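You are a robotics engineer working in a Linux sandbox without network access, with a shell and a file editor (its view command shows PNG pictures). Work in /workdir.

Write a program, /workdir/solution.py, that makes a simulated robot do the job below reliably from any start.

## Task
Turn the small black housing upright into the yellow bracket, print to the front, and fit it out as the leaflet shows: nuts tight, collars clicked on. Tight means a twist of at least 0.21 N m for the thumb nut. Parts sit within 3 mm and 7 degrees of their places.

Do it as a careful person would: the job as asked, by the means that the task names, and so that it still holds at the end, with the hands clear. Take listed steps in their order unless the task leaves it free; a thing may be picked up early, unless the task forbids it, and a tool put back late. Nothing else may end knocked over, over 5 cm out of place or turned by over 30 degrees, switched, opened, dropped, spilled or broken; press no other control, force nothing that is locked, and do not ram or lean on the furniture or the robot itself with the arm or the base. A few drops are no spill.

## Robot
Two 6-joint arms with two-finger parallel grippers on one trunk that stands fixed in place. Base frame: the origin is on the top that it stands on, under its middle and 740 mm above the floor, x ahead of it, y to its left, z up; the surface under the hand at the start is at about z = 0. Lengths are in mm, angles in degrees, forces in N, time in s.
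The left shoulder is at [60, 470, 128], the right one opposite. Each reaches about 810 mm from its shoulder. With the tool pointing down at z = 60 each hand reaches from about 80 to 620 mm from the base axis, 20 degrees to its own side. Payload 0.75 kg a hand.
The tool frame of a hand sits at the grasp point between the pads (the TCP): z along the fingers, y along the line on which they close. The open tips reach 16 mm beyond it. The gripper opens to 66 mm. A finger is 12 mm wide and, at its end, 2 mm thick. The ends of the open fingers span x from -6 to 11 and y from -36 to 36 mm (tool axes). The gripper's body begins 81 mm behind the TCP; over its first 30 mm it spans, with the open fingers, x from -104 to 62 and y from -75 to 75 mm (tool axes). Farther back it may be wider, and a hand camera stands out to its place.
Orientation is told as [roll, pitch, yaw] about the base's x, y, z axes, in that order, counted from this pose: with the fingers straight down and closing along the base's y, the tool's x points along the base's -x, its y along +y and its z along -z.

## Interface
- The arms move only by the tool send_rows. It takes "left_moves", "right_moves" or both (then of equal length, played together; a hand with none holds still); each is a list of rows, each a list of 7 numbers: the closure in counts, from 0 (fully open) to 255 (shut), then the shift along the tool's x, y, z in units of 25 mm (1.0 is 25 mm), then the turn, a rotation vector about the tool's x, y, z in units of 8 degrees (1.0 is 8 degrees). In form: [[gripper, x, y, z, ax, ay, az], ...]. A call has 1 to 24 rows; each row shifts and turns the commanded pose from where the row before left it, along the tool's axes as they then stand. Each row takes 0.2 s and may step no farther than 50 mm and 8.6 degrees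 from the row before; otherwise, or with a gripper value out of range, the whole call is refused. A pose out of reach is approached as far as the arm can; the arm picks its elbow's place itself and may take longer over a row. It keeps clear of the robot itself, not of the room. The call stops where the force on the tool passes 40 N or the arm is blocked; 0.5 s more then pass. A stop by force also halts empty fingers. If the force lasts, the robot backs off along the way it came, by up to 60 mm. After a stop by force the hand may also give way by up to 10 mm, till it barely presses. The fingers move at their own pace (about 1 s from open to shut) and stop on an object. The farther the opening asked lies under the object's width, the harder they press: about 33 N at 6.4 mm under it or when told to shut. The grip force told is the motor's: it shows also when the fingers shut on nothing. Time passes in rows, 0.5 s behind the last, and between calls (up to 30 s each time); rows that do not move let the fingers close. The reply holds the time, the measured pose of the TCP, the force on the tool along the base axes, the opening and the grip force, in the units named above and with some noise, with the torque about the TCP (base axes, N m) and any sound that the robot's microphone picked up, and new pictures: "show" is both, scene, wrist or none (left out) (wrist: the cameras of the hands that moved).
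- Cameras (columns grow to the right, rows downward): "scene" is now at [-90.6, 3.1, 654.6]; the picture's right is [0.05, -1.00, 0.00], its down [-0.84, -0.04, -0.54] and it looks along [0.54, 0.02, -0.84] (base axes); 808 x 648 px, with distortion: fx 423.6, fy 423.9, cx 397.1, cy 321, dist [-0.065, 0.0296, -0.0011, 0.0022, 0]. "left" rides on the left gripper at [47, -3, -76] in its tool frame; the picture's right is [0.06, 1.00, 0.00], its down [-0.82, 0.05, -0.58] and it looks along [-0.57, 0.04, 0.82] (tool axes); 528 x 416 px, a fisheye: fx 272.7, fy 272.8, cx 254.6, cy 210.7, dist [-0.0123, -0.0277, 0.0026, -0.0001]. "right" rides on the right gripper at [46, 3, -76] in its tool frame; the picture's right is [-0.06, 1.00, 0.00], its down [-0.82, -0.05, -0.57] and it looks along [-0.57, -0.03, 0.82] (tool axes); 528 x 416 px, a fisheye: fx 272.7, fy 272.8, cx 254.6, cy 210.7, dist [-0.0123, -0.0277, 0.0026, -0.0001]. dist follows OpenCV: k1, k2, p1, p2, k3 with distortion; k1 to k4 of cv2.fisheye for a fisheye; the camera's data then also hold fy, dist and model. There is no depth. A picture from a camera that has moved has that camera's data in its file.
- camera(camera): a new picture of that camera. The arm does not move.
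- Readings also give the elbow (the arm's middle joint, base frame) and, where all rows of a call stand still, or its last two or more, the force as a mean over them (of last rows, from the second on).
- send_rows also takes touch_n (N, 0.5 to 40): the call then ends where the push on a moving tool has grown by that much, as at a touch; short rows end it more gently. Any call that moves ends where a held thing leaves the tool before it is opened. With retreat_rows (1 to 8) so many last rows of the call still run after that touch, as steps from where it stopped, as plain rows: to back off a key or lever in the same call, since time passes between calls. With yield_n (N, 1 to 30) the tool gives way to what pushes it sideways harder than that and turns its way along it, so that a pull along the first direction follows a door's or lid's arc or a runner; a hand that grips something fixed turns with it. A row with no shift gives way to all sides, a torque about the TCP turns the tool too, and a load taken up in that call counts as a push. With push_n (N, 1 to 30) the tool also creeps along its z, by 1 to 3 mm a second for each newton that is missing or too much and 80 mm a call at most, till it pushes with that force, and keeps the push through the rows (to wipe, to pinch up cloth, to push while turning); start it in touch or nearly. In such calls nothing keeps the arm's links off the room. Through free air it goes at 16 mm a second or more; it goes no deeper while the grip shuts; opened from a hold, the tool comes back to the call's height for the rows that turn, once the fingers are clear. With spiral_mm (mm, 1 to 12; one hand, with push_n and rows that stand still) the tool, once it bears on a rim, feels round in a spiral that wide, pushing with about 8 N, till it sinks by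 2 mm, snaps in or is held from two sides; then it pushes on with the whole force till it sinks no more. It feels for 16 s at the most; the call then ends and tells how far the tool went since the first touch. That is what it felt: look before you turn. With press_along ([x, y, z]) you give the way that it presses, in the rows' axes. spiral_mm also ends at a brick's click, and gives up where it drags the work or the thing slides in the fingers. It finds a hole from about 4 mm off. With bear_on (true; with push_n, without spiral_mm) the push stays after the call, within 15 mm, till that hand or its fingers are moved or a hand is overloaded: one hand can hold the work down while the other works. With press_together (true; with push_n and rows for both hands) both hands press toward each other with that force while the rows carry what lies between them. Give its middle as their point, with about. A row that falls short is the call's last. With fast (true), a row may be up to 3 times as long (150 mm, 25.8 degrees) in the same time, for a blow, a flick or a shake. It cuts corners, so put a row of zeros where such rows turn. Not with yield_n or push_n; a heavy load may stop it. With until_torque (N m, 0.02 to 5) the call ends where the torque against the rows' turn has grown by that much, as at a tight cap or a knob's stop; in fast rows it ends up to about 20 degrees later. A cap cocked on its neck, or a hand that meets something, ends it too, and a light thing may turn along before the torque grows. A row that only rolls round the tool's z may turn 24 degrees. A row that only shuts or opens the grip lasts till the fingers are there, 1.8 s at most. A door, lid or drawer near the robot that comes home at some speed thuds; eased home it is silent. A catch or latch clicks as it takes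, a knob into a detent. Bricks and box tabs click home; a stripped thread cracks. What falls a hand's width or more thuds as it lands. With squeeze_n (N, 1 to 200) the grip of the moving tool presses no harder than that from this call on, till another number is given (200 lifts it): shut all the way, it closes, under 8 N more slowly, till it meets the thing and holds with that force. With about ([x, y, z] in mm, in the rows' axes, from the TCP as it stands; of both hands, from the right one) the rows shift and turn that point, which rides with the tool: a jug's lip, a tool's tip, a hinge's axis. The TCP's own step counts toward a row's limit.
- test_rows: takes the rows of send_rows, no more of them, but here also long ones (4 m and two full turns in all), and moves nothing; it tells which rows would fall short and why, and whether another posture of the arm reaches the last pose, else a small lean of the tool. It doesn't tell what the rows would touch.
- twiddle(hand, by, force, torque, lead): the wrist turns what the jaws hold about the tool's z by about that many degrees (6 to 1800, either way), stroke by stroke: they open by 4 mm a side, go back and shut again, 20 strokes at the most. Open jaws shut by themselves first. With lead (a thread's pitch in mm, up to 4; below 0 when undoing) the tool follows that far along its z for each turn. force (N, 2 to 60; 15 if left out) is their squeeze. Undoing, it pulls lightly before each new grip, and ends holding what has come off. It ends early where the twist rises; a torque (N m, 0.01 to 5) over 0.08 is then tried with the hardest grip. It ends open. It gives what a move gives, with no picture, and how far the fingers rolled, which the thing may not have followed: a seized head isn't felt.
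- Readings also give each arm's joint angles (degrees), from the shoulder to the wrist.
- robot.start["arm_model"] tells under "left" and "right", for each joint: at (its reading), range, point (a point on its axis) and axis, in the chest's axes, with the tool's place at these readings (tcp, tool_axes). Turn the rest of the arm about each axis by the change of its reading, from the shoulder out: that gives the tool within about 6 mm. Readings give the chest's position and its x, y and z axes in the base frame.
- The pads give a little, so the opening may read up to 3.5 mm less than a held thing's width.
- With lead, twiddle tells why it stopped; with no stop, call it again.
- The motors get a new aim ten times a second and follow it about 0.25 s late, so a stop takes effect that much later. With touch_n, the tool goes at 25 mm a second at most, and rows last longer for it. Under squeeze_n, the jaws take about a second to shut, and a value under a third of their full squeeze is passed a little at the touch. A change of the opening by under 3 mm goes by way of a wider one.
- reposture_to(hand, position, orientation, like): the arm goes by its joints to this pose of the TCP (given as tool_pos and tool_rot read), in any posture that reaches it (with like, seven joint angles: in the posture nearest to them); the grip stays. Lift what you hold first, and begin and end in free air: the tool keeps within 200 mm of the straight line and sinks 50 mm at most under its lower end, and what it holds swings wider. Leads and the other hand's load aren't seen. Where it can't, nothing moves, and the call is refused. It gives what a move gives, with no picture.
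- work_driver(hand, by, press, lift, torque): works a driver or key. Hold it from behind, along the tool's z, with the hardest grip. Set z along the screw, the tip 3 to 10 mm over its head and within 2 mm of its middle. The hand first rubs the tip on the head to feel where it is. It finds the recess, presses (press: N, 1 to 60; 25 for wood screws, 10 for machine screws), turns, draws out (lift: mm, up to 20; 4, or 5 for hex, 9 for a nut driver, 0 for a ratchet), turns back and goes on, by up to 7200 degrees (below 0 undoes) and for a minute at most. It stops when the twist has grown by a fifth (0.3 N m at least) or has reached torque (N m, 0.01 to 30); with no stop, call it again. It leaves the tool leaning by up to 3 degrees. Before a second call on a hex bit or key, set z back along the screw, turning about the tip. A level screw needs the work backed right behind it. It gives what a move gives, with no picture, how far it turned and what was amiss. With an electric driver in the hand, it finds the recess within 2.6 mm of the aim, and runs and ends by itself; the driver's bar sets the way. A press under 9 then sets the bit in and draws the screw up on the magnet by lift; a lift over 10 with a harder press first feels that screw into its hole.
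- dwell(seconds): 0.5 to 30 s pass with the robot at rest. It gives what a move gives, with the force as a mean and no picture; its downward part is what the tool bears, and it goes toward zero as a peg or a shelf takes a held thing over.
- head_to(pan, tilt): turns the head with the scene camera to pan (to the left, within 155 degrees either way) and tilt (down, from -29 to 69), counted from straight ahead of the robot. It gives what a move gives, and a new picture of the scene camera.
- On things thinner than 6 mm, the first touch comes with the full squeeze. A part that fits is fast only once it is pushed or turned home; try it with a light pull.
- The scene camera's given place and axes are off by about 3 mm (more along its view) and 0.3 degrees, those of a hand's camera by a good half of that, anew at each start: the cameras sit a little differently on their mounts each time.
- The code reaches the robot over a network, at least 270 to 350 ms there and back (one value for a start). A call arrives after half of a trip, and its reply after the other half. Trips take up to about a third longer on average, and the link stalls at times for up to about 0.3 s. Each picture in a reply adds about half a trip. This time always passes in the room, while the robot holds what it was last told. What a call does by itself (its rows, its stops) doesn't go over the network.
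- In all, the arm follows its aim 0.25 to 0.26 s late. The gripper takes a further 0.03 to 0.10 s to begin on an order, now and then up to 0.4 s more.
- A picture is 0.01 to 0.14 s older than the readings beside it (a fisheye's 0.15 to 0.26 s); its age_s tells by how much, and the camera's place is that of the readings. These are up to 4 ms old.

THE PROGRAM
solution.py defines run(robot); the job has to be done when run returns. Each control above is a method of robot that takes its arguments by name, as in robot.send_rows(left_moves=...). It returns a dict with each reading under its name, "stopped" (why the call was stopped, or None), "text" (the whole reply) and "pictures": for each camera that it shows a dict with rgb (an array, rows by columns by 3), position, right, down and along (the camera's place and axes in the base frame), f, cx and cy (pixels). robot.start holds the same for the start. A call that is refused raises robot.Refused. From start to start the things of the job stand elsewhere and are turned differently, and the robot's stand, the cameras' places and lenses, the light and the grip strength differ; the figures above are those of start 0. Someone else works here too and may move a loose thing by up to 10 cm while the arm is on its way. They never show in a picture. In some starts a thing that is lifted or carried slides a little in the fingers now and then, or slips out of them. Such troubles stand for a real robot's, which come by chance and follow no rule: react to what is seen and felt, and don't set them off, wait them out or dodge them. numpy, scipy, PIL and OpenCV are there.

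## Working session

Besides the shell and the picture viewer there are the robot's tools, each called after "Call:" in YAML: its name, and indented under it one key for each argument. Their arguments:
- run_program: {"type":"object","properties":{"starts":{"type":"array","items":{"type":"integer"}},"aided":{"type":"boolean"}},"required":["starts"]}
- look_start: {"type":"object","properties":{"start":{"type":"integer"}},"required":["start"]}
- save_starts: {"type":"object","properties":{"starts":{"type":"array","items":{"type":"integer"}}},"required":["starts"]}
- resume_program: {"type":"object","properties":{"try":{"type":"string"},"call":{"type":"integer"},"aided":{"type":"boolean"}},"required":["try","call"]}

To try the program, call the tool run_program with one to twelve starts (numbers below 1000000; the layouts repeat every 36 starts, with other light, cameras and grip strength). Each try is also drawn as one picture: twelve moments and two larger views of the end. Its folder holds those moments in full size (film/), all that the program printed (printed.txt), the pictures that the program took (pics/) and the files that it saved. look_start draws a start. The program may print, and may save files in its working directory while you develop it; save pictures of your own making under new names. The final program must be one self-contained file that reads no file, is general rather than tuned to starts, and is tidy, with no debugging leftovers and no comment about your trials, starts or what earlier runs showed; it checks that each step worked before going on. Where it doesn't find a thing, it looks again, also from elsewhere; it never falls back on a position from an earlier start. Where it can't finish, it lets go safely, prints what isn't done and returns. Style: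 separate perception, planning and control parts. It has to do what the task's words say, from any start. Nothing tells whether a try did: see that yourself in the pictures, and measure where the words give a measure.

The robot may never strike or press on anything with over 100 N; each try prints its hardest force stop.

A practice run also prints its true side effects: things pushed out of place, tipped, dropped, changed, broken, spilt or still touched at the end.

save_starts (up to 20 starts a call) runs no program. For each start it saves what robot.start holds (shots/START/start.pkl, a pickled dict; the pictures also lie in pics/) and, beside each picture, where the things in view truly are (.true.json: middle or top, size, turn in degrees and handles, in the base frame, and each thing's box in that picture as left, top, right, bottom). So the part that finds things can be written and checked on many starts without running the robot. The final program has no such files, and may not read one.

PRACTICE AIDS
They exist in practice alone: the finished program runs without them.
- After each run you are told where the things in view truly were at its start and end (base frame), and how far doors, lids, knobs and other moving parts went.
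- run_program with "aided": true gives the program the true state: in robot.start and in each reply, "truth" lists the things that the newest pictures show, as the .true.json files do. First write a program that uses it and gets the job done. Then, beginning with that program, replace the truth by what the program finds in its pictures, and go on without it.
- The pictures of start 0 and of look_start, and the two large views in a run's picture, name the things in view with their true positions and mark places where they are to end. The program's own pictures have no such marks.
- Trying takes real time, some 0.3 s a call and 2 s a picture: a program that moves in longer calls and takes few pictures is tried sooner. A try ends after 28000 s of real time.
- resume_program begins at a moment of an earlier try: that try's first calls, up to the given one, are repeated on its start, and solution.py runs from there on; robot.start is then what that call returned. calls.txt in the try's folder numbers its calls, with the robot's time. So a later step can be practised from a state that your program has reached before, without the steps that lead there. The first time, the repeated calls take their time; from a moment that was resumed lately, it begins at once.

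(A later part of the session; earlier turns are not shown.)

```bash
cd /workdir/dev; cat src/30_calib.py src/40_plan.py src/45_choose.py
```

```text
class PoseError:
    """Kalman filter for how far a tool truly lies from its reading.

    The error is linear in offsets, scale errors and sag of the joints, an offset of the whole arm and one of
    the tool; the rest is a local term that fades with the distance from the last observation.
    """
    SPREAD = np.r_[0.8, 0.8, 1.0, 2.0, 2.0, 2.0,  [0.5] * 6,  0.2, 0.4, 0.3, 0.6,  3.0, 3.0, 2.0,  1.0, 1.0, 1.0, 0.5, 0.5, 0.5,
                   0.7, 0.7, 0.7, 0.15, 0.15, 0.15]
    USUAL_JOINTS = np.array([60.0, 20.0, 70.0, 0.0, 80.0, 0.0])

    def __init__(self, linkage):
        self.linkage = linkage
        self.state = np.zeros(len(self.SPREAD))
        self.covariance = np.diag(self.SPREAD ** 2)
        self.last_seen = pose()

    def _fading(self, reading):
        step = difference(reading, self.last_seen)
        return np.exp(-np.linalg.norm(step[:3]) / 150 - np.linalg.norm(step[3:]) / 90)

    def _terms(self, reading):
        posture, tcp = self.linkage.posture(reading), reading[:3, 3]
        joints = np.vstack([np.radians(np.cross(posture.axes, tcp - posture.points)).T, posture.axes.T])
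        _, shoulder, elbow, wrist = posture.points[:4]
        weights = (((shoulder + elbow) / 2, 8, 1), ((elbow + wrist) / 2, 8, 2), (wrist + 0.35 * (tcp - wrist), 9, 4))
        torques = [sum(np.cross(place - posture.points[j], -weight * UP) @ posture.axes[j] / 1000
                       for place, weight, last in weights if j <= last) for j in range(1, 5)]
        usual = self.USUAL_JOINTS * [-np.sign(shoulder[1]), 1, 1, 1, 1, 1]
        return np.hstack([joints, joints * np.radians(posture.joints - usual), joints[:, 1:5] * torques, np.eye(6)[:, :3],
                          np.kron(np.eye(2), reading[:3, :3]), np.eye(6)])

    def _carried_to(self, reading):
        keep = np.r_[np.ones(len(self.state) - 6), np.full(6, self._fading(reading))]
        return keep * self.state, self.covariance * np.outer(keep, keep) + np.diag((1 - keep ** 2) * self.SPREAD ** 2)

    def true(self, reading):
        return displaced(reading, self._terms(reading) @ self._carried_to(reading)[0])

    def reading(self, true):
        reading = true
        for _ in range(2):
            reading = displaced(reading, difference(true, self.true(reading)))
        return reading

    def doubt(self, reading):
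        """Covariance of the true pose."""
        terms = self._terms(reading)
        return terms @ self._carried_to(reading)[1] @ terms.T

    def learn(self, reading, information, evidence, noise):
        """Takes in that the true pose lies off the estimate by x, where information @ x = evidence."""
        terms = self._terms(reading)
        state, covariance = self._carried_to(reading)
        soften = np.linalg.inv(np.eye(6) + information @ np.diag(np.square(noise)))
        self.covariance = np.linalg.inv(np.linalg.inv(covariance) + terms.T @ soften @ information @ terms)
        self.state = state + self.covariance @ terms.T @ soften @ evidence
        self.last_seen = reading


# ======================================================================================
# Planning: reach, clearance and routes
# ======================================================================================

DOWN = np.diag([-1.0, 1.0, -1.0])


def tool_rotation(yaw, pitch=0.0, roll=0.0):
    """A negative pitch leans the wrist toward the camera's side."""
    return Rotation.from_euler('xyz', [roll, pitch, yaw], degrees=True).as_matrix() @ DOWN


def tool_angles(tool):
    """Yaw, pitch and roll of a tool pose."""
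    return Rotation.from_matrix(tool[:3, :3] @ DOWN).as_euler('xyz', degrees=True)[::-1]


@dataclass
class Posture:
    joints: np.ndarray
    points: np.ndarray  # a point on each joint's axis
    axes: np.ndarray
    slack: float        # distance from the nearest limit of reach, in mm or degrees
    tool: np.ndarray

    def bent(self, angles):
        """The tool's pose after each joint has turned on by its angle."""
        tool = self.tool
        for point, axis, angle in zip(self.points[::-1], self.axes[::-1], angles[::-1]):
            tool = nudge(np.r_[0, 0, 0, angle * axis], point) @ tool
        return tool


class Linkage:
    """Kinematics of one arm: a turntable, a shoulder, an elbow and a three-axis wrist."""

    def __init__(self, model, chest):
        points = np.array(model['point']) + chest
        self.shoulder = points[1]
        self.upper = np.linalg.norm(points[3] - points[1])
        self.fore = np.linalg.norm(points[5] - points[3])
        self.hand = np.linalg.norm(np.array(model['tcp']) + chest - points[5])
        self.crank = angle_between(points[3] - points[1], UP) - model['at'][1]
        self.limits = np.array(model['range'], float)[[0, 1, 3, 4, 5, 6]]
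        self.limits[4, 0] = 8.0

    def posture(self, tool):
        wrist = tool[:3, 3] - self.hand * tool[:3, 2]
        span = wrist - self.shoulder
        length = np.linalg.norm(span)
        spare = self.upper + self.fore - 4 - length
        length = np.clip(length, 50, self.upper + self.fore - 0.1)
        at_shoulder = np.degrees(np.arccos((self.upper ** 2 + length ** 2 - self.fore ** 2) / (2 * self.upper * length)))
        at_elbow = np.degrees(np.arccos((self.upper ** 2 + self.fore ** 2 - length ** 2) / (2 * self.upper * self.fore)))
        lean = angle_between(span, UP) - at_shoulder
        table = turn([0, 0, heading(span)])
        elbow = self.shoulder + table @ turn([0, lean, 0]) @ UP * self.upper
        forearm = table @ turn([0, lean + 90 - at_elbow, 0])
        z, y = forearm.T @ tool[:3, 2], forearm.T @ tool[:3, 1]
        roll, bend = np.degrees(np.arctan2(z[1], -z[2])), np.degrees(np.arccos(np.clip(z[0], -1, 1)))
        y = turn([0, -bend, 0]) @ turn([-roll, 0, 0]) @ y
        joints = np.array([heading(span), lean - self.crank, 180 - at_elbow + self.crank, roll, bend, heading(y[1:])])
        x, y, z = carry(tool, [-6, 0, -71]) - self.shoulder * [1, 1, 0]
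        off_foot = np.linalg.norm([x, y, max(0, z - 62)]) - 170  # the robot keeps its gripper this far from the arm's foot
        slack = min(spare, off_foot, np.hypot(*span[:2]) / 2 - 45, *(joints - self.limits[:, 0]), *(self.limits[:, 1] - joints))
        axes = [UP, table[:, 1], table[:, 1], forearm[:, 0], forearm @ turn([roll, 0, 0])[:, 1], tool[:3, 2]]
        return Posture(joints, np.array([self.shoulder, self.shoulder, elbow, wrist, wrist, wrist]), np.array(axes), slack, tool)


def gripper_spheres(opening):
    """Rows of x, y, z and radius in the tool frame that cover the gripper."""
    spheres = [(47, 0, -76, 14), (0, 0, -135, 38), (0, 0, -168, 38), (0, 0, -200, 38)]
    spheres += [(x, y, z, 12) for x in (-92, -66) for y in (-11, 11) for z in (-93, -115)]
    spheres += [(x * (1 - abs(y) / 150), y, -93, 12) for x in (-22, 22) for y in (-63, -42, -21, 0, 21, 42, 63)]
    for z, x0, x1, y0, y1 in ((15, -2, 8, 1, 2), (0, -8, 11, 2, 9), (-15, -14, 14, 3, 16), (-30, -19, 17, 4, 23),
                              (-45, -25, 20, 6, 30), (-65, -25, 25, 7, 36)):
        spheres += [(x, s * (opening / 2 + y), z, 0) for s in (-1, 1) for x in (x0, (x0 + x1) / 2, x1) for y in (y0, y1)]
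    spheres = np.array(spheres, float)
    spheres[:, 3] += np.clip((FINGER_TIP - spheres[:, 2]) / 25, 0.1, 4)  # the farther from the tips, the less is known
    return spheres


class Surroundings:
    """What one arm has to keep clear of, with the gripper as it is and with what it holds."""

    def __init__(self, linkage, bodies, opening, load=None):
        self.linkage = linkage
        self.solids = [(solid, inverse(frame), carry(frame, solid.centre)) for shape, frame in bodies for solid in shape.solids
                       if np.ptp(solid.corners, axis=0).min() > 1]
        self.spheres = gripper_spheres(opening)
        if load is not None:
            shape, frame = load
            points = carry(frame, shape.points[::max(1, len(shape.points) // 120)])
            self.spheres = np.vstack([self.spheres, np.c_[points, np.zeros(len(points))]])

    def clearance(self, tool, posture=None, enough=40.0, table=True):
        """Distance of the arm from everything, up to `enough`."""
        _, shoulder, elbow, wrist = (posture or self.linkage.posture(tool)).points[:4]
        share = np.linspace(0, 1, 9)[:, None]
        points = np.vstack([carry(tool, self.spheres[:, :3]), wrist + share * (elbow - wrist), elbow + share[:6] * (shoulder - elbow)])
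        radii = np.r_[self.spheres[:, 3], np.full(15, 36.0)]
        heights = points[:, 2] - radii
        least = min(enough, heights.min() if table else heights[radii > 2].min())
        for solid, frame, centre in self.solids:
            near = np.linalg.norm(points - centre, axis=1) - radii < solid.radius + least
            if near.any():
                least = min(least, (solid.distance(carry(frame, points[near])) - radii[near]).min())
        return least

    def room(self, points):
        """Distance of each point from everything."""
        return np.min([solid.distance(carry(frame, points)) for solid, frame, _ in self.solids], 0)

    def lowest(self, tool):
        return (carry(tool, self.spheres[:, :3])[:, 2] - self.spheres[:, 3]).min()

    def passable(self, path, margins):
        """Whether the arm can follow the poses, and keep the margin that goes with each."""
        postures = []
        for tool, margin in zip(path, margins):
            posture = self.linkage.posture(tool)
            if posture.slack < -1 and np.isfinite(margin) or postures and np.abs(posture.joints - postures[-1].joints).max() > 45:
                return False
            postures.append(posture)
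        order = np.argsort(np.abs(np.arange(len(path)) - len(path) / 2))
        return all(self.clearance(path[i], postures[i], margins[i] + 1) >= margins[i] for i in order)


def leg(start, goal, way=0, step=26.0):
    """Poses along a straight line, without the first; `way` adds a full turn of yaw."""
    begin = tool_angles(start)
    change = wrapped(tool_angles(goal) - begin) + [360 * way, 0, 0]
    shift = goal[:3, 3] - start[:3, 3]
    count = int(max(1, np.ceil(np.linalg.norm(shift) / step), np.ceil(np.linalg.norm(change) / 7)))
    return [pose(start[:3, 3] + t * shift, tool_rotation(*(begin + t * change))) for t in np.arange(1, count + 1) / count]


def plain_route(surroundings, start, goal):
    """The shortest clear route that rises, crosses (in a bow if need be) and sinks; None if there is none.

    It rather crosses above the height of the loose parts, for they may have been moved.
    """
    ends = [surroundings.clearance(start), surroundings.clearance(goal)]
    here, there = start[:3, 3], goal[:3, 3]
    inward = unit(surroundings.linkage.shoulder * [1, 1, 0] - (here + there) / 2 * [1, 1, 0])
    aside = np.cross(UP, unit((there - here) * [1, 1, 0]))
    long_way = -int(np.sign(wrapped(tool_angles(goal)[0] - tool_angles(start)[0])))
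    heights = (0, 20, 45, 80, 120, 170, 230)
    low = [60 - surroundings.lowest(end) if np.linalg.norm((there - here)[:2]) > 40 else 0 for end in (start, goal)]
    options = [(rise + sink + 3 * max(0, low[0] - rise) + 3 * max(0, low[1] - sink) + 1.5 * np.linalg.norm(bow) + 200 * abs(way)
                + 0.2 * abs(here[2] + rise - there[2] - sink), rise, sink, bow, way)
               for rise, sink in itertools.product(heights, repeat=2)
               for bow in (np.zeros(3), 80 * inward, 90 * aside, -90 * aside, 180 * aside, -180 * aside)
               for way in (0, long_way)]
    options.sort(key=lambda option: option[0])
    for margin in (20.0, 8.0):
        ups = {rise: leg(start, shifted(start, rise * UP)) if rise else [] for rise in heights}
        downs = {sink: leg(shifted(goal, sink * UP), goal, step=20.0) if sink else [] for sink in heights}
        ups = {rise: up for rise, up in ups.items() if surroundings.passable(up, [min(margin, ends[0] - 2)] * len(up))}
        downs = {sink: down for sink, down in downs.items() if surroundings.passable(down, [min(margin, ends[1] - 2)] * len(down))}
        for _, rise, sink, bow, way in options:
            if rise not in ups or sink not in downs:
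                continue
            top = shifted(start, rise * UP)
            across = leg(top, shifted(goal, sink * UP), way, 18.0 if bow.any() else 26.0)
            across = [shifted(tool, bow * np.sin(np.pi * (n + 1) / len(across))) for n, tool in enumerate(across)]
            margins = [min(margin, *(clear - 2 + 0.25 * np.linalg.norm(tool[:3, 3] - end) for clear, end in zip(ends, (here, there))))
                       for tool in across]
            if surroundings.passable([top] + across, [-np.inf] + margins):
                return ups[rise] + across + downs[sink]
    return None


def way_out(surroundings, tool):
    """The poses from one in a tight place straight to the roomiest place nearby."""
    margin = min(8, surroundings.clearance(tool) - 2)
    ways = [leg(tool, shifted(tool, [x, y, rise]), step=12.0) for x, y in arc(0, 0, 90, count=12) for rise in (40, 0)]
    ways = [way for way in ways if surroundings.passable(way, [margin] * len(way))]
    return [tool] + max(ways, key=lambda way: surroundings.clearance(way[-1], enough=80, table=False), default=[])


def plan_route(surroundings, start, goal):
    """A clear route, if need be one that leaves and enters tight places sideways; None if there is none."""
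    if route := plain_route(surroundings, start, goal):
        return route
    out, back = way_out(surroundings, start), way_out(surroundings, goal)
    route = plain_route(surroundings, out[-1], back[-1])
    return route and out[1:] + route + back[-2::-1]


def pointing(target, yaw, pitch, point=TIP):
    """The tool pose that brings a point of the tool frame to a target."""
    rotation = tool_rotation(yaw, pitch)
    return pose(np.asarray(target) - rotation @ point, rotation)


def leaning(tool, pivot, toward, angle):
    return nudge(np.r_[0, 0, 0, angle * np.cross(UP, toward)], pivot) @ tool


# Pitches of a grasp in the thing's frame, each with the effort that it costs.
ANY_PITCH = {0: 0, -12: 0.5, 12: 1, 22: 3, -22: 3.5, 32: 6, -32: 8, 42: 12, -42: 14, -50: 20}
FITTING_PITCH = {0: 0, 12: 0.5, -12: 1.5, 22: 3, 32: 6, -22: 9, -32: 24}  # the flatter the camera looks, the worse it aims
TURNING_PITCH = {-48: 0, 48: 2, -40: 2, 40: 4, -55: 4, 55: 4}
LYING_PITCH = {90: 0, -90: 0, 78: 2, -78: 2}
HEAD_DOWN_PITCH = {180 - pitch: effort for pitch, effort in TURNING_PITCH.items()}


def grasps(kind, frame, pitches):
    """The ways to grip a thing in a pose with the fingers level: their effort, their yaw and the tool's pose in its frame."""
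    yaws = range(0, 360, 15) if Thing(kind, frame).spins_freely else (90, 270) if abs(frame[2, 1]) > 0.7 else (0, 180)
    for (pitch, effort), yaw in itertools.product(pitches.items(), yaws):
        grip, tip = np.array(kind.grip, float), TIP
        if kind.round and pitches in (TURNING_PITCH, HEAD_DOWN_PITCH):
            grip[2], tip = max(grip[2], 9) if pitches is TURNING_PITCH else kind.height - 9, TIP - 4 * UP
        if pitches is LYING_PITCH:
            grip, tip = kind.lying_grip or kind.middle, TIP - 4 * UP
        yield effort, yaw, pointing(grip, yaw, pitch, tip)


@dataclass
class Transfer:
    side: str
    grasp: np.ndarray  # the tool's pose in the thing's frame
    goal: np.ndarray   # the thing's pose at the end
    effort: float


def total_effort(plan):
    return sum(transfer.effort + 8 for transfer in plan)


class Chooser:
    """Picks the arm and the grasp that take a thing from one pose to another, shunning tool poses that have failed."""

    def __init__(self, linkages, bodies, kind, failed=()):
        self.kind, self.failed = kind, failed
        self.around = {(side, extra): Surroundings(linkage, bodies, min(FULL_OPENING, kind.width + extra))
                       for side, linkage in linkages.items() for extra in (8, 18)}
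        self.known = {}

    def effort(self, side, tool, lift=None):
        """How awkward it is to come down to a tool pose, to pick up or, by `lift`, to put down; infinite if it cannot be done."""
        key = (side, lift, *np.round(tool[:3].ravel(), 1))
            self.known[key] = self._effort(self.around[side, 8 if lift else 18], tool, lift or 45)
            if not lift and self.known[key] > 25:
                self.known[key] = min(self.known[key], 15 + self._effort(self.around[side, 8], tool, 45))
            for step in (difference(tool, failed) for hand, failed in self.failed if hand == side):
                self.known[key] += 30 * np.exp(-np.sum((step / [25, 25, 100, 20, 20, 35]) ** 2))

    @staticmethod
    def _effort(around, tool, lift):
        tools = [tool, shifted(tool, lift * UP)]
        postures = [around.linkage.posture(each) for each in tools]
        slack = min(posture.slack for posture in postures)
        if slack < 4 or tool[2, 2] > -0.55:
            return np.inf
        clear = min(around.clearance(each, posture, 14, table=False) for each, posture in zip(tools, postures))
        if clear < 0:
            return np.inf
        *_, roll, bend, twist = np.abs(postures[0].joints)
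        return 30 / (clear + 1) + 0.4 * max(0, 25 - slack) + 0.03 * roll + 0.02 * twist + 0.4 * max(0, 35 - bend)

    def best(self, start, goal, pitches, lift):
        """The easiest transfer, or None."""
        spins = range(0, 360, 15) if Thing(self.kind, goal).spins_freely else (0,)
        best = Transfer('', pose(), goal, np.inf)
        for side, (base, yaw, grasp) in itertools.product(('left', 'right'), grasps(self.kind, start, pitches)):
            if base < best.effort and (effort := base + self.effort(side, start @ grasp)) < best.effort:
                for end in (goal @ pose(rotation=turn((spin - yaw * self.kind.round) * UP)) for spin in spins):
                    if (total := effort + self.effort(side, end @ grasp, lift)) < best.effort:
                        best = Transfer(side, grasp, end, total)
        return best if best.side else None

    def easiest(self, frame, pitches, lift=None):
        """The least effort of getting at a thing in a pose, and the arm for it."""
        return min((base + self.effort(side, frame @ grasp, lift), side)
                   for side in ('left', 'right') for base, _, grasp in grasps(self.kind, frame, pitches))

    def spots(self, ends, sides):
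        """Free places on the table, the handiest first for a way between two ends and for the arms that serve them."""
        grid = np.array([(x, y, 12.0) for x in range(30, 500, 20) for y in range(-400, 401, 20)])
        around = self.around[sides[0], 8]
        room, headroom = around.room(grid) - self.kind.radius, around.room(grid + 108 * UP)
        cost = 0.3 * np.maximum(0, 50 - room) + 0.15 * np.maximum(0, 120 - headroom)
        cost += 0.01 * sum(np.linalg.norm(grid - end[:3, 3], axis=1) for end in ends)
        for side, easy in zip(sides, (540, 480)):
            reach = np.linalg.norm(grid[:, :2] - self.around[side, 8].linkage.shoulder[:2], axis=1)
            cost += 0.1 * np.maximum(0, reach - easy) + 0.1 * np.maximum(0, 270 - reach)
        cost[room < 18] = np.inf
        for _ in range(12):
            if np.isfinite(cost.min()):
                best = grid[np.argmin(cost)]
                cost[np.linalg.norm(grid - best, axis=1) < 45] = np.inf
                yield best

    def stops(self, spot, rest):
        """The poses in which the thing can rest on a spot."""
        thing = Thing(self.kind, self.kind.resting(rest, spot))
        return [thing.pose] if thing.spins_freely else [thing.turned(yaw).pose for yaw in range(0, 360, 30)]

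    def plan(self, start, goal, pitches, lift):
        """The first transfers toward the goal: one if that does, else two with a stop on the table. Empty if there are none.

        A thing that lies is stood up at the stop; one that stands on its head is laid on its side first.
        """
        upright, head_down = start[2, 2] > 0.9, start[2, 2] < -0.9
        direct = self.best(start, goal, pitches, lift) if upright else None
        if direct and direct.effort < 28:
            return [direct]
        plans = [[direct]] if direct else []
        first_pitches = ANY_PITCH if upright else HEAD_DOWN_PITCH if head_down else TURNING_PITCH
        efforts, sides = zip(self.easiest(start, first_pitches), self.easiest(goal, pitches, lift))
        for spot in self.spots((start, goal), sides) if np.isfinite(efforts).all() else ():
            for stop in self.stops(spot, LYING if head_down else STANDING):
                second = self.best(stop, pose(spot * [1, 1, 0]), TURNING_PITCH, 30) if head_down else self.best(stop, goal, pitches, lift)
                if first := second and self.best(start, stop, first_pitches, 30):
                    plans.append([first, second])
            if len(plans) > 2:
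                break
        return min(plans, key=total_effort, default=[])

    def plan_shifting(self, start, goal, pitches, lift):
        """The transfers for a thing that cannot be stood up where it lies: the first moves it as it lies."""
        thing, (effort, side) = Thing(self.kind, start), self.easiest(start, LYING_PITCH)
        for spot in self.spots((start, goal), (side, side)) if np.isfinite(effort) else ():
            for yaw in (0, 45, -45, 90, -90, 180):
                stop = shifted(thing.turned(yaw).pose, (spot - thing.middle) * [1, 1, 0])
                if self.around[side, 8].room(carry(stop, self.kind.shape.points)).min() > 15:
                    if (first := self.best(start, stop, LYING_PITCH, 30)) and (rest := self.plan(stop, goal, pitches, lift)):
                        return [first, *rest]
        return []

    def ways_down(self, side, tool, in_hand):
        """Poses on the table in which a hand can leave what it holds."""
        for rest in self.kind.rests:
            for spot in self.spots([tool], (side, side)):
                thing = Thing(self.kind, self.kind.resting(rest, spot))
                effort, yaw = min((self.effort(side, thing.turned(yaw).pose @ inverse(in_hand), 30), yaw) for yaw in range(0, 360, 15))
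                if np.isfinite(effort):
                    yield thing.turned(yaw).pose


def plan_strokes(surroundings, grip, outward):
    """The tool pose from which the last joint can turn a nut farthest, and by how much.

    The hand leans `outward` where the housing leaves too little room.
    """
    options = []
    for lean in (0, 3, 5, 7):
        tools = [leaning(pointing(grip, yaw, 0, FINGER_TIP * UP), grip, outward, lean) for yaw in range(360, 0, -6)]
        postures = [surroundings.linkage.posture(tool) for tool in tools]
        free = [posture.slack > 3 and surroundings.clearance(tool, posture, 5) > 2 for tool, posture in zip(tools, postures)]
        for first in np.flatnonzero(free):
            count = 0
            while count < 28 and free[(first + count + 1) % 60]:
                count += 1
            middle = postures[first].joints[5] + 3 * count
            options.append((6 * count - 5 * lean - 0.01 * abs(middle), first, tools[first], 6.0 * count))
    return max(options, key=lambda option: option[:2])[2:] if options else (None, 0.0)
```

```bash
cd /workdir/dev; cat src/47_bench.py
```

```text
@dataclass(eq=False)
class Step:
    """One part to be fitted."""
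    name: str
    kind: Kind
    place: np.ndarray     # the pose in which the hand leaves it, in the frame of its base
    entry: float          # how far above that it first meets what it goes into or onto
    within: float         # how near it has to get before the hand may let go
    base: str = ''        # the step whose part it goes into or onto, if not the bracket
    snug: bool = False    # whether it has so little play that it has to be tipped in
    point: tuple = (0, 0, 0)  # the point of the part that has to be lined up best
    pitches: dict = field(default_factory=lambda: FITTING_PITCH)
    aside: tuple = (0, 0, 0)  # how far the part keeps to the side, in its own frame, until it is nearly down
    sinks: float = 0.0        # how far it goes on down after the hand has left it


def assembly_steps():
    """The leaflet's steps in their order."""
    sides = (('right', -1), ('left', 1))
    towers = (('short', SHORT_MOUTH), ('tall', TALL_MOUTH))
    steps = [Step('housing', HOUSING, pose(POCKET_FLOOR * UP), WALL_TOP - POCKET_FLOOR, 4, pitches={-10: 0, 0: 1, -20: 2, 10: 3, -30: 5})]
    steps += [Step(f'{name} toe clamp', CLAMP, pose([0, s * (STUD_Y - CLAMP_HOLE + 0.5), PEDESTAL_TOP], turn(90 * s * UP)),
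                   STUD_TOP - PEDESTAL_TOP, 2, point=(CLAMP_HOLE, 0, 0), aside=(6, 0, 0)) for name, s in sides]
    steps += [Step(f'{name} thumb nut', NUT, pose([0, s * STUD_Y, STUD_TOP - 9.5]), 9.5, 3) for name, s in sides]
    steps += [Step('spring', SPRING, pose(TALL_MOUTH - 32 * UP), 32, 12, 'housing', snug=True, sinks=41.5),
              Step('slider', SLIDER, pose(TALL_MOUTH - 7.5 * UP), 7.5, 2, 'housing', snug=True, sinks=21.5)]
    steps += [Step(f'{name} spout', SPOUT, pose(mouth - 14 * UP), 14, 2, 'housing', snug=True) for name, mouth in towers]
    steps += [Step(f'{name} collar', COLLAR, pose(2 * UP), 48, 8, f'{name} spout', point=(0, 0, 17)) for name, _ in towers]
    return steps


class Bench:
    """What is known of the things on the table, and what is still to be done with them."""

    def __init__(self, linkages):
        self.linkages = linkages
        self.fixtures = [(robot_shape([linkage.shoulder for linkage in linkages.values()]), pose())]
        self.steps = assembly_steps()
        self.bracket = self.leaflet = None
        self.loose = []
        self.fitted = {}
        self.presumed = None  # a part that has left the hand near its place, but has not been seen there yet
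        self.failed = []      # arms and tool poses that have led to trouble
        self.disproved = []   # parts that the scene camera showed, but a hand's camera did not
        self.lost = {}        # for a kind, where the last part that went missing was
        self.fallen = set()   # kinds of which a part may have fallen, and so may rest in any way

    @property
    def placed(self):
        return [thing for thing in (*self.fitted.values(), self.presumed) if thing]

    @property
    def to_do(self):
        return [step for step in self.steps if step.name not in self.fitted]

    def parts(self, kind):
        return [thing for thing in self.loose if thing.kind is kind]

    def lacks(self, kind):
        return len(self.parts(kind)) < sum(step.kind is kind for step in self.to_do)

    def clutter(self, *without):
        return [thing.body for thing in self.loose + self.placed if thing not in without]

    def bodies(self, *without):
        return self.fixtures + [thing.body for thing in (self.bracket, self.leaflet) if thing] + self.clutter(*without)

    def goal(self, step):
        return self.fitted.get(step.base, self.bracket).pose @ step.place

    def take_in(self, picture):
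        """Finds the things in a scene picture; those that it cannot show stay where they were. Returns its top view."""
        view = TopView(picture, self.fixtures + [thing.body for thing in self.placed], self.disproved)
        if not self.bracket:
            self.bracket = find_bracket(view)
        if self.bracket:
            view.cover(self.bracket.body)
        self.leaflet, = view.find([LEAFLET], [self.leaflet] if self.leaflet else []) or [self.leaflet]
        if self.leaflet:
            view.cover(self.leaflet.body)
        for colour in ('black', 'orange', 'yellow', 'green', 'grey'):
            known = [thing for thing in self.loose if thing.kind.colour == colour]
            hidden = [thing for thing in known if view.visible_share(thing) < 0.8]
            for thing in hidden:
                view.cover(thing.body)
            found = view.find([step.kind for step in self.to_do if step.kind.colour == colour], [thing for thing in known if thing not in hidden])
            self.loose = [thing for thing in self.loose if thing not in known]
            self.loose += [thing for thing in found if Surroundings(None, self.bodies(), 0).room([thing.middle])[0] > 2]
            for thing in hidden:
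                self.loose += [thing] * self.lacks(thing.kind)
            self.lost.update((thing.kind, thing.middle) for thing in known if not any(map(thing.resembles, self.loose)))
        return view

    def find_wall(self, picture):
        """Takes it that a wall stands right behind the table."""
        self.fixtures[1:] = [(wall_shape(TopView(picture, self.fixtures[:1]).far_edge()), pose())]

    def search_in(self, picture, own):
        """Takes in the missing parts that a hand's picture shows beyond doubt. Returns the top view of what it shows well."""
        view = TopView(picture, own)
        inner = cv2.erode(view.free, np.ones((27, 27)))
        for body in self.bodies():
            view.cover(body, margin=4)
        for kind in filter(self.lacks, PARTS):
            for thing in view.find([kind]):
                others = self.bodies() + own
                seen = by_edges(picture, silhouettes(picture, thing, others, kind.rests * (kind in self.fallen)), others, 5, 0.35)
                self.loose += [seen] if seen else []
        view.free *= inner
        return view

    def disprove(self, thing):
        self.loose.remove(thing)
        self.disproved.append(thing)
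        self.lost[thing.kind] = thing.middle

    def chooser(self, thing, more=()):
        return Chooser(self.linkages, self.bodies(thing) + list(more), thing.kind, self.failed)

    def transfers(self, thing, step):
        chooser, job = self.chooser(thing), (thing.pose, self.goal(step), step.pitches, step.entry + 24)
        return chooser.plan(*job) or chooser.plan_shifting(*job)

    def plan(self, step):
        """The loose part that is easiest to bring to a step's place, and the transfers for it."""
        for _ in range(5):
            options = [(thing, self.transfers(thing, step)) for thing in self.parts(step.kind)]
            thing, plan = min((option for option in options if option[1]), default=(None, []), key=lambda option: total_effort(option[1]))
            if not plan or self.can_carry(thing, plan[0], step.entry + 24 if len(plan) == 1 else 26):
                break
            self.failed.append((plan[0].side, thing.pose @ plan[0].grasp))
        return thing, plan

    def can_carry(self, thing, transfer, lift):
        """Whether there is a route for a transfer."""
        around = Surroundings(self.linkages[transfer.side], self.bodies(thing), thing.kind.width, (thing.kind.shape, inverse(transfer.grasp)))
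        return bool(plan_route(around, shifted(thing.pose @ transfer.grasp, 30 * UP), shifted(transfer.goal @ transfer.grasp, lift * UP)))

    def plan_clearing(self):
        """A part that the upright housing would put out of reach, and a transfer that takes it elsewhere first."""
        housing = [(HOUSING.shape, self.goal(self.steps[0]))]
        for thing in self.loose:
            chooser = self.chooser(thing, housing)
            if thing.kind is not HOUSING and thing.pose[2, 2] > 0.9 and chooser.easiest(thing.pose, ANY_PITCH)[0] > 40:
                side = self.chooser(thing).easiest(thing.pose, ANY_PITCH)[1]
                for spot in chooser.spots([thing.pose], (side, side)):
                    for stop in chooser.stops(spot, STANDING):
                        if chooser.easiest(stop, ANY_PITCH)[0] < 12 and (transfer := self.chooser(thing).best(thing.pose, stop, ANY_PITCH, 30)):
                            return thing, transfer
        return None, None

    def opening_for(self, side, thing, tool):
        """How wide the fingers can be to come down around a thing."""
        for opening in thing.kind.width + np.array([20, 14, 8]):
            if Surroundings(self.linkages[side], self.bodies(), opening).clearance(tool, enough=4, table=False) > 2.5:
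                break
        return opening

    def plan_turning(self, nut, grip):
        """The arm that is to turn a nut, the nearer one if it can, with the tool pose at which a stroke begins and its length."""
        outward = unit((grip - self.bracket.middle) * [1, 1, 0])
        for side in sorted(self.linkages, key=lambda side: -self.linkages[side].shoulder @ outward):
            start, stroke = plan_strokes(Surroundings(self.linkages[side], self.bodies(nut), NUT.width + 10), grip, outward)
            if stroke > 20:
                return side, start, stroke
        return None, None, 0.0

    def views_of(self, target):
        """Arms and tool poses from which a hand's camera sees a point, the steepest first."""
        bodies = self.bodies()
        around = {side: Surroundings(linkage, bodies, FULL_OPENING) for side, linkage in self.linkages.items()}
        for pitch, yaw, side in itertools.product((15, -10, 35, -30), (0, 45, -45, 90, -90, 135, -135, 180), around):
            view = pointing(target, yaw, pitch, CAMERA + 200 * SIGHT)
            eye = carry(view, CAMERA)
            if (around[side].linkage.posture(view).slack > 8 and around[side].clearance(view) > 20
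                    and around[side].room(np.linspace(eye, target, 16)[:-3]).min() > 5):
                yield side, view

    def hiding_places(self, view):
        """Points of the table that a top view does not show."""
        grid = np.array([(x, y, 10.0) for x in range(-120, 640, 20) for y in range(-540, 541, 20)])
        return grid[~view.shows(grid) & (Surroundings(None, self.bodies(), 0).room(grid) > 12)]

    def likeliest(self, places, kind):
        """Where to look first for a missing part: amid many hiding places, and near where it was lost."""
        crowd = (np.linalg.norm(places[:, None] - places, axis=2) < 70).sum(1)
        return places[np.argmax(np.minimum(crowd, 20) - 0.05 * np.linalg.norm(places - self.lost.get(kind, self.bracket.middle), axis=1))]


def parking_pose(linkage):
    """Out of the scene camera's and the other arm's way."""
    return pose(linkage.shoulder + [240, 0, 130], DOWN)


def calibration_views(surroundings, bracket):
    """Tool poses from which the hand's camera sees the bracket in different ways."""
    shoulder = surroundings.linkage.shoulder
    side, ahead = np.sign(shoulder[1]), heading(bracket.middle - shoulder)
    for yaw, pitch, back, along in ((0, -20, 170, 30), (55, -15, 120, 60), (-40, -35, 110, 0), (0, 0, 100, 80),
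                                    (-60, 0, 110, 90), (30, -30, 150, 30), (-20, -25, 130, 70), (20, -10, 140, 90)):
        view = pointing(carry(bracket.pose, [0, along * side, 50]), ahead + yaw * side, pitch, TIP + [0, 0, back])
        if surroundings.linkage.posture(view).slack > 5 and surroundings.clearance(view) > 30:
            yield view
```

```bash
cd /workdir/dev; cat src/50_arm.py
```

```text
# ======================================================================================
# Control: one arm
# ======================================================================================

# The twist is read with the wrist's friction in it, so these lie well above the 0.21 N m that a nut needs.
TWIST_WANTED, TWIST_ENOUGH = 0.41, 0.32


def joint_play(posture):
    """How far friction holds each joint back from its aim; the shoulder's grows with the reach."""
    return np.array([0.13, 0.3 + 0.0017 * np.hypot(*(posture.points[3] - posture.points[0])[:2]), 0.38, 0.18, 0.2, 0.18])


def closure_for(opening):
    return 255 * (1 - np.clip(opening / FULL_OPENING, 0, 1))


class Trouble(Exception):
    """A step did not go as planned."""


class Mishap(Trouble):
    """A part may have fallen or been knocked over."""

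    def __init__(self, kind, tool, message):
        super().__init__(message)
        self.kind, self.place = kind, tool[:3, 3]


class Link:
    """The robot's controls and its newest readings."""

    def __init__(self, robot):
        self.robot = robot
        self.readings = robot.start
        self.clicks = 0  # catches that were heard to take, less those heard to let go

    def call(self, control, **arguments):
        try:
            reply = getattr(self.robot, control)(**arguments)
        except self.robot.Refused as refusal:
            raise Trouble(f'{control} was refused: {refusal}') from refusal
        heard = reply.get('heard') or ''
        self.clicks += heard.count('snap') - heard.count('pop')
        if 'left_tool_pos' in reply:
            self.readings = reply
        return reply

    def picture(self, camera):
        return Picture(self.call('camera', camera=camera)['pictures'][camera])


class Arm:
    """Moves one hand. `aim` is what the motors are told, `reading` what they tell, `tool` where the hand truly is."""

    def __init__(self, link, side):
        start = link.readings
        self.link, self.side = link, side
        self.linkage = Linkage(start['arm_model'][side], np.array(start['chest position']))
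        self.error = PoseError(self.linkage)
        self.aim = self.reading
        self.told_mount = inverse(self.reading) @ Picture(start['pictures'][side]).pose
        self.mount = self.told_mount
        self.mount_doubt = np.diag([2.5, 2.5, 2.5, 0.1, 0.1, 0.1]) ** 2
        self.closure = 0.0
        self.held = None
        self.in_hand = self.as_gripped = None
        self.parked = False

    def read(self, name):
        return self.link.readings[f'{self.side}_{name}']

    @property
    def reading(self):
        return pose(self.read('tool_pos'), tool_rotation(*self.read('tool_rot')[::-1]))

    @property
    def tool(self):
        return self.error.true(self.reading)

    @property
    def opening(self):
        return self.read('width')

    @property
    def twist(self):
        """The torque with which the hand turns what it holds."""
        return float(-np.dot(self.read('torque'), self.reading[:3, 2]))

    def send(self, rows, **options):
        """Sends shifts and turns along the tool's axes. Tells whether they all ran."""
        for first in range(0, len(rows), 24):
            batch = rows[first:first + 24]
            moves = [[float(value) for value in (self.closure, *row[:3] / 25, *row[3:] / 8)] for row in batch]
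            reply = self.link.call('send_rows', **{f'{self.side}_moves': moves}, **options)
            short = reply['stopped'] or 'out of reach' in reply['text']
            for row in batch:
                self.aim = self.reading if short else self.aim @ pose(row[:3], turn(row[3:]))
            if self.held and ('left the tool' in reply['text'] or self.opening < self.held.kind.width - 9):
                kind, self.held = self.held.kind, None
                raise Mishap(kind, self.tool, f'the {kind.name} has slipped out of the fingers')
            if short:
                return False
        return True

    def play(self, aims, rest=0, **options):
        """Sends aims, and then some rows at rest. Tells whether they all ran."""
        rows, last = [], self.aim
        for aim in aims:
            step = difference(aim, last)
            count = int(np.ceil(max(np.linalg.norm(step[:3]) / 48, np.linalg.norm(step[3:]) / 8.4, 0.1)))
            for _ in range(count):
                rows.append((step.reshape(2, 3) @ last[:3, :3]).ravel() / count)
                last = displaced(last, step / count)
        return self.send(rows + [np.zeros(6)] * rest, **options)

    def lead(self, posture):
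        """By how much each joint's aim is ahead of it."""
        play = joint_play(posture)
        return np.clip(wrapped(self.linkage.posture(self.aim).joints - posture.joints), -play, play)

    def follow(self, path, touching=False):
        """Moves along true poses, leading each joint by as much as its friction holds it back."""
        posture = self.linkage.posture(self.reading)
        lead, run, aims = self.lead(posture), np.zeros(6), []
        for tool in path:
            before, posture = posture, self.linkage.posture(self.error.reading(tool))
            play, step = joint_play(posture), posture.joints - before.joints
            lead, run = np.clip(lead + play * step / 0.06, -play, play), np.clip(run + step, -1.5, 1.5)
            aims.append(posture.bent(lead))
        arrived = self.play(aims, rest=1)
        if arrived and not touching:
            # In free air a joint trails by its play at most; the rest is gravity's, and is left out of the aim.
            posture = self.linkage.posture(self.reading)
            self.aim = posture.bent(np.where(np.abs(run) == 1.5, lead, self.lead(posture)))
        return arrived

    def relax(self):
        """Aims at where the hand is, so that it neither creeps nor presses."""
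        self.play(leg(self.aim, self.reading, step=6))

    def sparing_shoulder(self, goal, point):
        """The goal, leaned a little about a point where that saves the shoulder from turning back through its play."""
        now = self.linkage.posture(self.reading)
        way = np.sign(np.round(self.lead(now)[1]))
        for angle in sorted(np.arange(-3, 3.1, 0.25), key=abs):
            leaned = nudge(np.r_[0, 0, 0, angle * now.axes[1]], carry(goal, point)) @ goal
            if way * (self.linkage.posture(self.error.reading(leaned)).joints[1] - now.joints[1]) >= 0:
                return leaned
        return goal

    def lower(self, goal, heights, point=TIP, touching=False):
        """Comes down toward a goal in stages; each stage makes up for the miss of the one before."""
        for height in heights:
            self.follow(leg(self.tool, self.sparing_shoulder(shifted(goal, height * UP), point), step=16), touching)
            log('   lower', height, -self.miss(shifted(goal, height * UP), point), turn_vector(goal[:3, :3].T @ self.tool[:3, :3]))

    def come_down(self, goal, point=TIP):
        """Brings the open fingers down around something, anew if they overshoot. Tells whether they are near enough."""
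        for _ in range(3):
            self.lower(goal, (12, 4), point)
            for _ in range(2):
                if np.linalg.norm(self.miss(goal, point)) > 1.8 and self.miss(goal, point)[2] < 1.5:
                    self.lower(goal, [0], point)
            if np.linalg.norm(self.miss(goal, point)) < 3 or self.miss(goal, point)[2] < -4:
                break
        self.relax()
        return np.linalg.norm(self.miss(goal, point) - 1.5 * UP) < 5.5

    def rise(self, height):
        self.follow(leg(self.tool, shifted(self.tool, height * UP), step=12))

    def miss(self, goal, point):
        """What a point of the tool frame still has to go to its place at the goal."""
        return carry(goal, point) - carry(self.tool, point)

    def bear(self, aims=(), rest=0, force=2.5):
        """Follows aims, or rests, while it sinks slowly until it bears on something. Returns how far it sank."""
        before = self.reading[2, 3]
        complete = self.play(aims, rest, push_n=force, press_along=[float(value) for value in -self.tool[2, :3]])
        sunk = before - self.reading[2, 3]
        if complete:
            self.aim = shifted(self.aim, -sunk * UP)
        return sunk

    def sink(self, depth):
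        """Sinks by a depth, or as far as it can."""
        while depth > 0:
            rows = int(np.clip(1.6 * depth, 6, 24))
            sunk = self.bear(rest=rows)
            if sunk < 0.25 * rows:
                return
            depth -= sunk

    def feel_in(self, goal, point, within, twist=0.0):
        """Lowers a part to a goal step by step; where it is held up, it hops and tries a little aside.

        The arm is soft, so a step that is held up presses only lightly. Tells whether the part has got there.
        """
        aim = goal
        for hop in range(14):
            height, drop = -self.miss(goal, point)[2], 4.0
            while True:
                wanted = max(height - drop, -2.0)
                self.lower(aim, [wanted], point, touching=True)
                before, height = height, -self.miss(goal, point)[2]
                log('feel', hop, -self.miss(goal, point), 'F', self.read('force'))
                if height < 0.5 or before - height < 0.35 * (before - wanted):
                    break
                drop = min(drop + 1.5, 8.0)
            if height <= within:
                break
            angle = 2.4 * hop
            aside = 0.8 * np.sqrt(hop) * np.array([np.cos(angle), np.sin(angle), 0])
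            aim = nudge(np.r_[aside, 0, 0, twist * np.sin(1.7 * hop)], carry(goal, point)) @ goal
            self.follow(leg(self.tool, shifted(aim, (height + 4) * UP)))
        self.relax()
        return height <= within

    def tip_in(self, mouth, offset, lean=9.0):
        """Gets the held part into a close bore: tipped, its low edge dips in and leads it as it slides across.

        `mouth` is the pose in which it stands upright in the mouth of the bore, `offset` how far aside of that it is to pass.
        Tells whether it has gone in.
        """
        tool, end, pivot = mouth @ inverse(self.in_hand), self.in_hand[:3, 3], mouth[:3, 3]
        ahead = unit(tool[:3, 0] * [1, 1, 0])
        ahead = max((ahead, -ahead), key=lambda way: min(15, self.linkage.posture(leaning(tool, pivot, way, lean)).slack))
        aside = np.cross(UP, ahead)
        self.lower(shifted(leaning(tool, pivot, ahead, lean), offset * aside - 5 * ahead), (10, 4), end)
        self.sink(6)
        for _ in range(7):
            log('tip', offset, -self.miss(tool, end) @ np.c_[ahead, aside, UP], 'F', self.read('force'))
            if self.miss(tool, end)[2] > 5 or self.miss(tool, end) @ ahead < -4:
                break
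            self.bear([shifted(self.aim, 0.35 * k * ahead + 3 * np.sin(k * np.pi / 4) * aside) for k in range(1, 9)])
        log('tipped', offset, -self.miss(tool, end) @ np.c_[ahead, aside, UP], 'F', self.read('force'))
        inside = self.miss(tool, end)[2] > 2.8
        self.relax()
        if inside:
            self.bear([leaning(self.aim, carry(self.aim, end), ahead, -lean * share) for share in np.linspace(0.2, 1, 5)])
        return inside

    def click_on(self, clicks):
        """Presses the held part down, harder and harder, until the count of clicks is reached. Tells whether it is."""
        if self.link.clicks < clicks:
            self.sink(6)
        for _ in range(9):
            if self.link.clicks >= clicks or self.read('force')[2] > 20:
                break
            self.play([shifted(self.aim, -2.5 * UP)], rest=3)
            log('   press', self.tool[:3, 3], self.read('force'))
        self.relax()
        return self.link.clicks >= clicks

    def roll(self, opening, angle, pace=24.0, **options):
        """Sets the fingers, then turns the last joint alone. Tells whether it turned all the way."""
        self.closure = closure_for(opening)
        count = int(abs(angle) // pace) + 1
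        return self.send([np.zeros(6)] + [np.r_[0, 0, 0, angle / count * UP]] * count, **options)

    def tighten(self, room):
        """Turns what the fingers hold in small steps, on over its knurls, until it is tight. Returns the greatest twist."""
        most = 0.0
        for count in range(int(room / 3)):
            self.play([self.aim @ pose(rotation=turn(3 * UP))], rest=2)
            most = max(most, self.twist)
            log('   tighten', round(self.twist, 2), self.opening)
            if most > TWIST_WANTED or count > 3 and most < 0.12:
                break
        self.relax()
        return most

    def set_fingers(self, opening):
        self.closure = closure_for(opening)
        self.play([], rest=1)

    def take(self, thing, grip):
        """Notes that the fingers have shut on a point of a thing, which has drawn that into their middle."""
        self.held, self.in_hand = thing, inverse(self.tool) @ thing.pose
        self.in_hand[1, 3] -= carry(self.in_hand, grip)[1]
        self.as_gripped = self.in_hand

    def let_go(self):
        """Opens a little and draws the fingers off the held thing."""
        thing, self.held = Thing(self.held.kind, self.tool @ self.in_hand), None
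        self.relax()
        self.set_fingers(thing.kind.width + 10)
        self.rise(thing.top - carry(self.tool, TIP)[2] + 22)

    def look(self):
        """A picture of the hand's camera, placed where the camera is believed to be."""
        picture = self.link.picture(self.side)
        picture.reading = picture.pose @ inverse(self.told_mount)
        self.place_camera(picture)
        return picture

    def place_camera(self, picture):
        picture.tool = self.error.true(picture.reading)
        picture.pose = picture.tool @ self.mount

    def own_bodies(self, picture):
        """The fingers and what they hold."""
        bodies = [(finger_shape(self.opening), picture.tool)]
        return bodies + ([(self.held.kind.shape, picture.tool @ self.in_hand)] if self.held else [])

    def calibrate_mount(self, picture):
        """Finds the camera's place on the gripper from where it sees the open fingers."""
        picture.pose = self.mount
        fit = fit_fingers(picture, self.opening, self.mount_doubt)
        if fit.score > 0.6:
            self.mount = inverse(fit.motion) @ self.mount
            self.mount_doubt = np.linalg.inv(np.linalg.inv(self.mount_doubt) + fit.information)
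        self.place_camera(picture)
        return fit

    def localise(self, picture, fixed, others):
        """Learns where the hand is from the fixed bodies in its picture."""
        doubt = self.error.doubt(picture.reading)
        blur = np.sqrt(np.trace(doubt[:3, :3])) * 1.5 + np.sqrt(np.trace(doubt[3:, 3:])) * 5
        fit = fit_edges(picture, fixed, others + self.own_bodies(picture), picture.tool[:3, 3], 4 * doubt + np.diag([1, 1, 1, 0.1, 0.1, 0.1]),
                        search=int(np.clip(2 * blur, 8, 44)), reaches=(10, 6, 4, 2.5) if blur > 8 else (5, 3, 2))
        if fit.score > 0.5 and fit.count > 40:
            self.error.learn(picture.reading, fit.information, -fit.evidence, [0.15, 0.15, 0.15, 0.05, 0.05, 0.05])
            self.place_camera(picture)
        return fit
```

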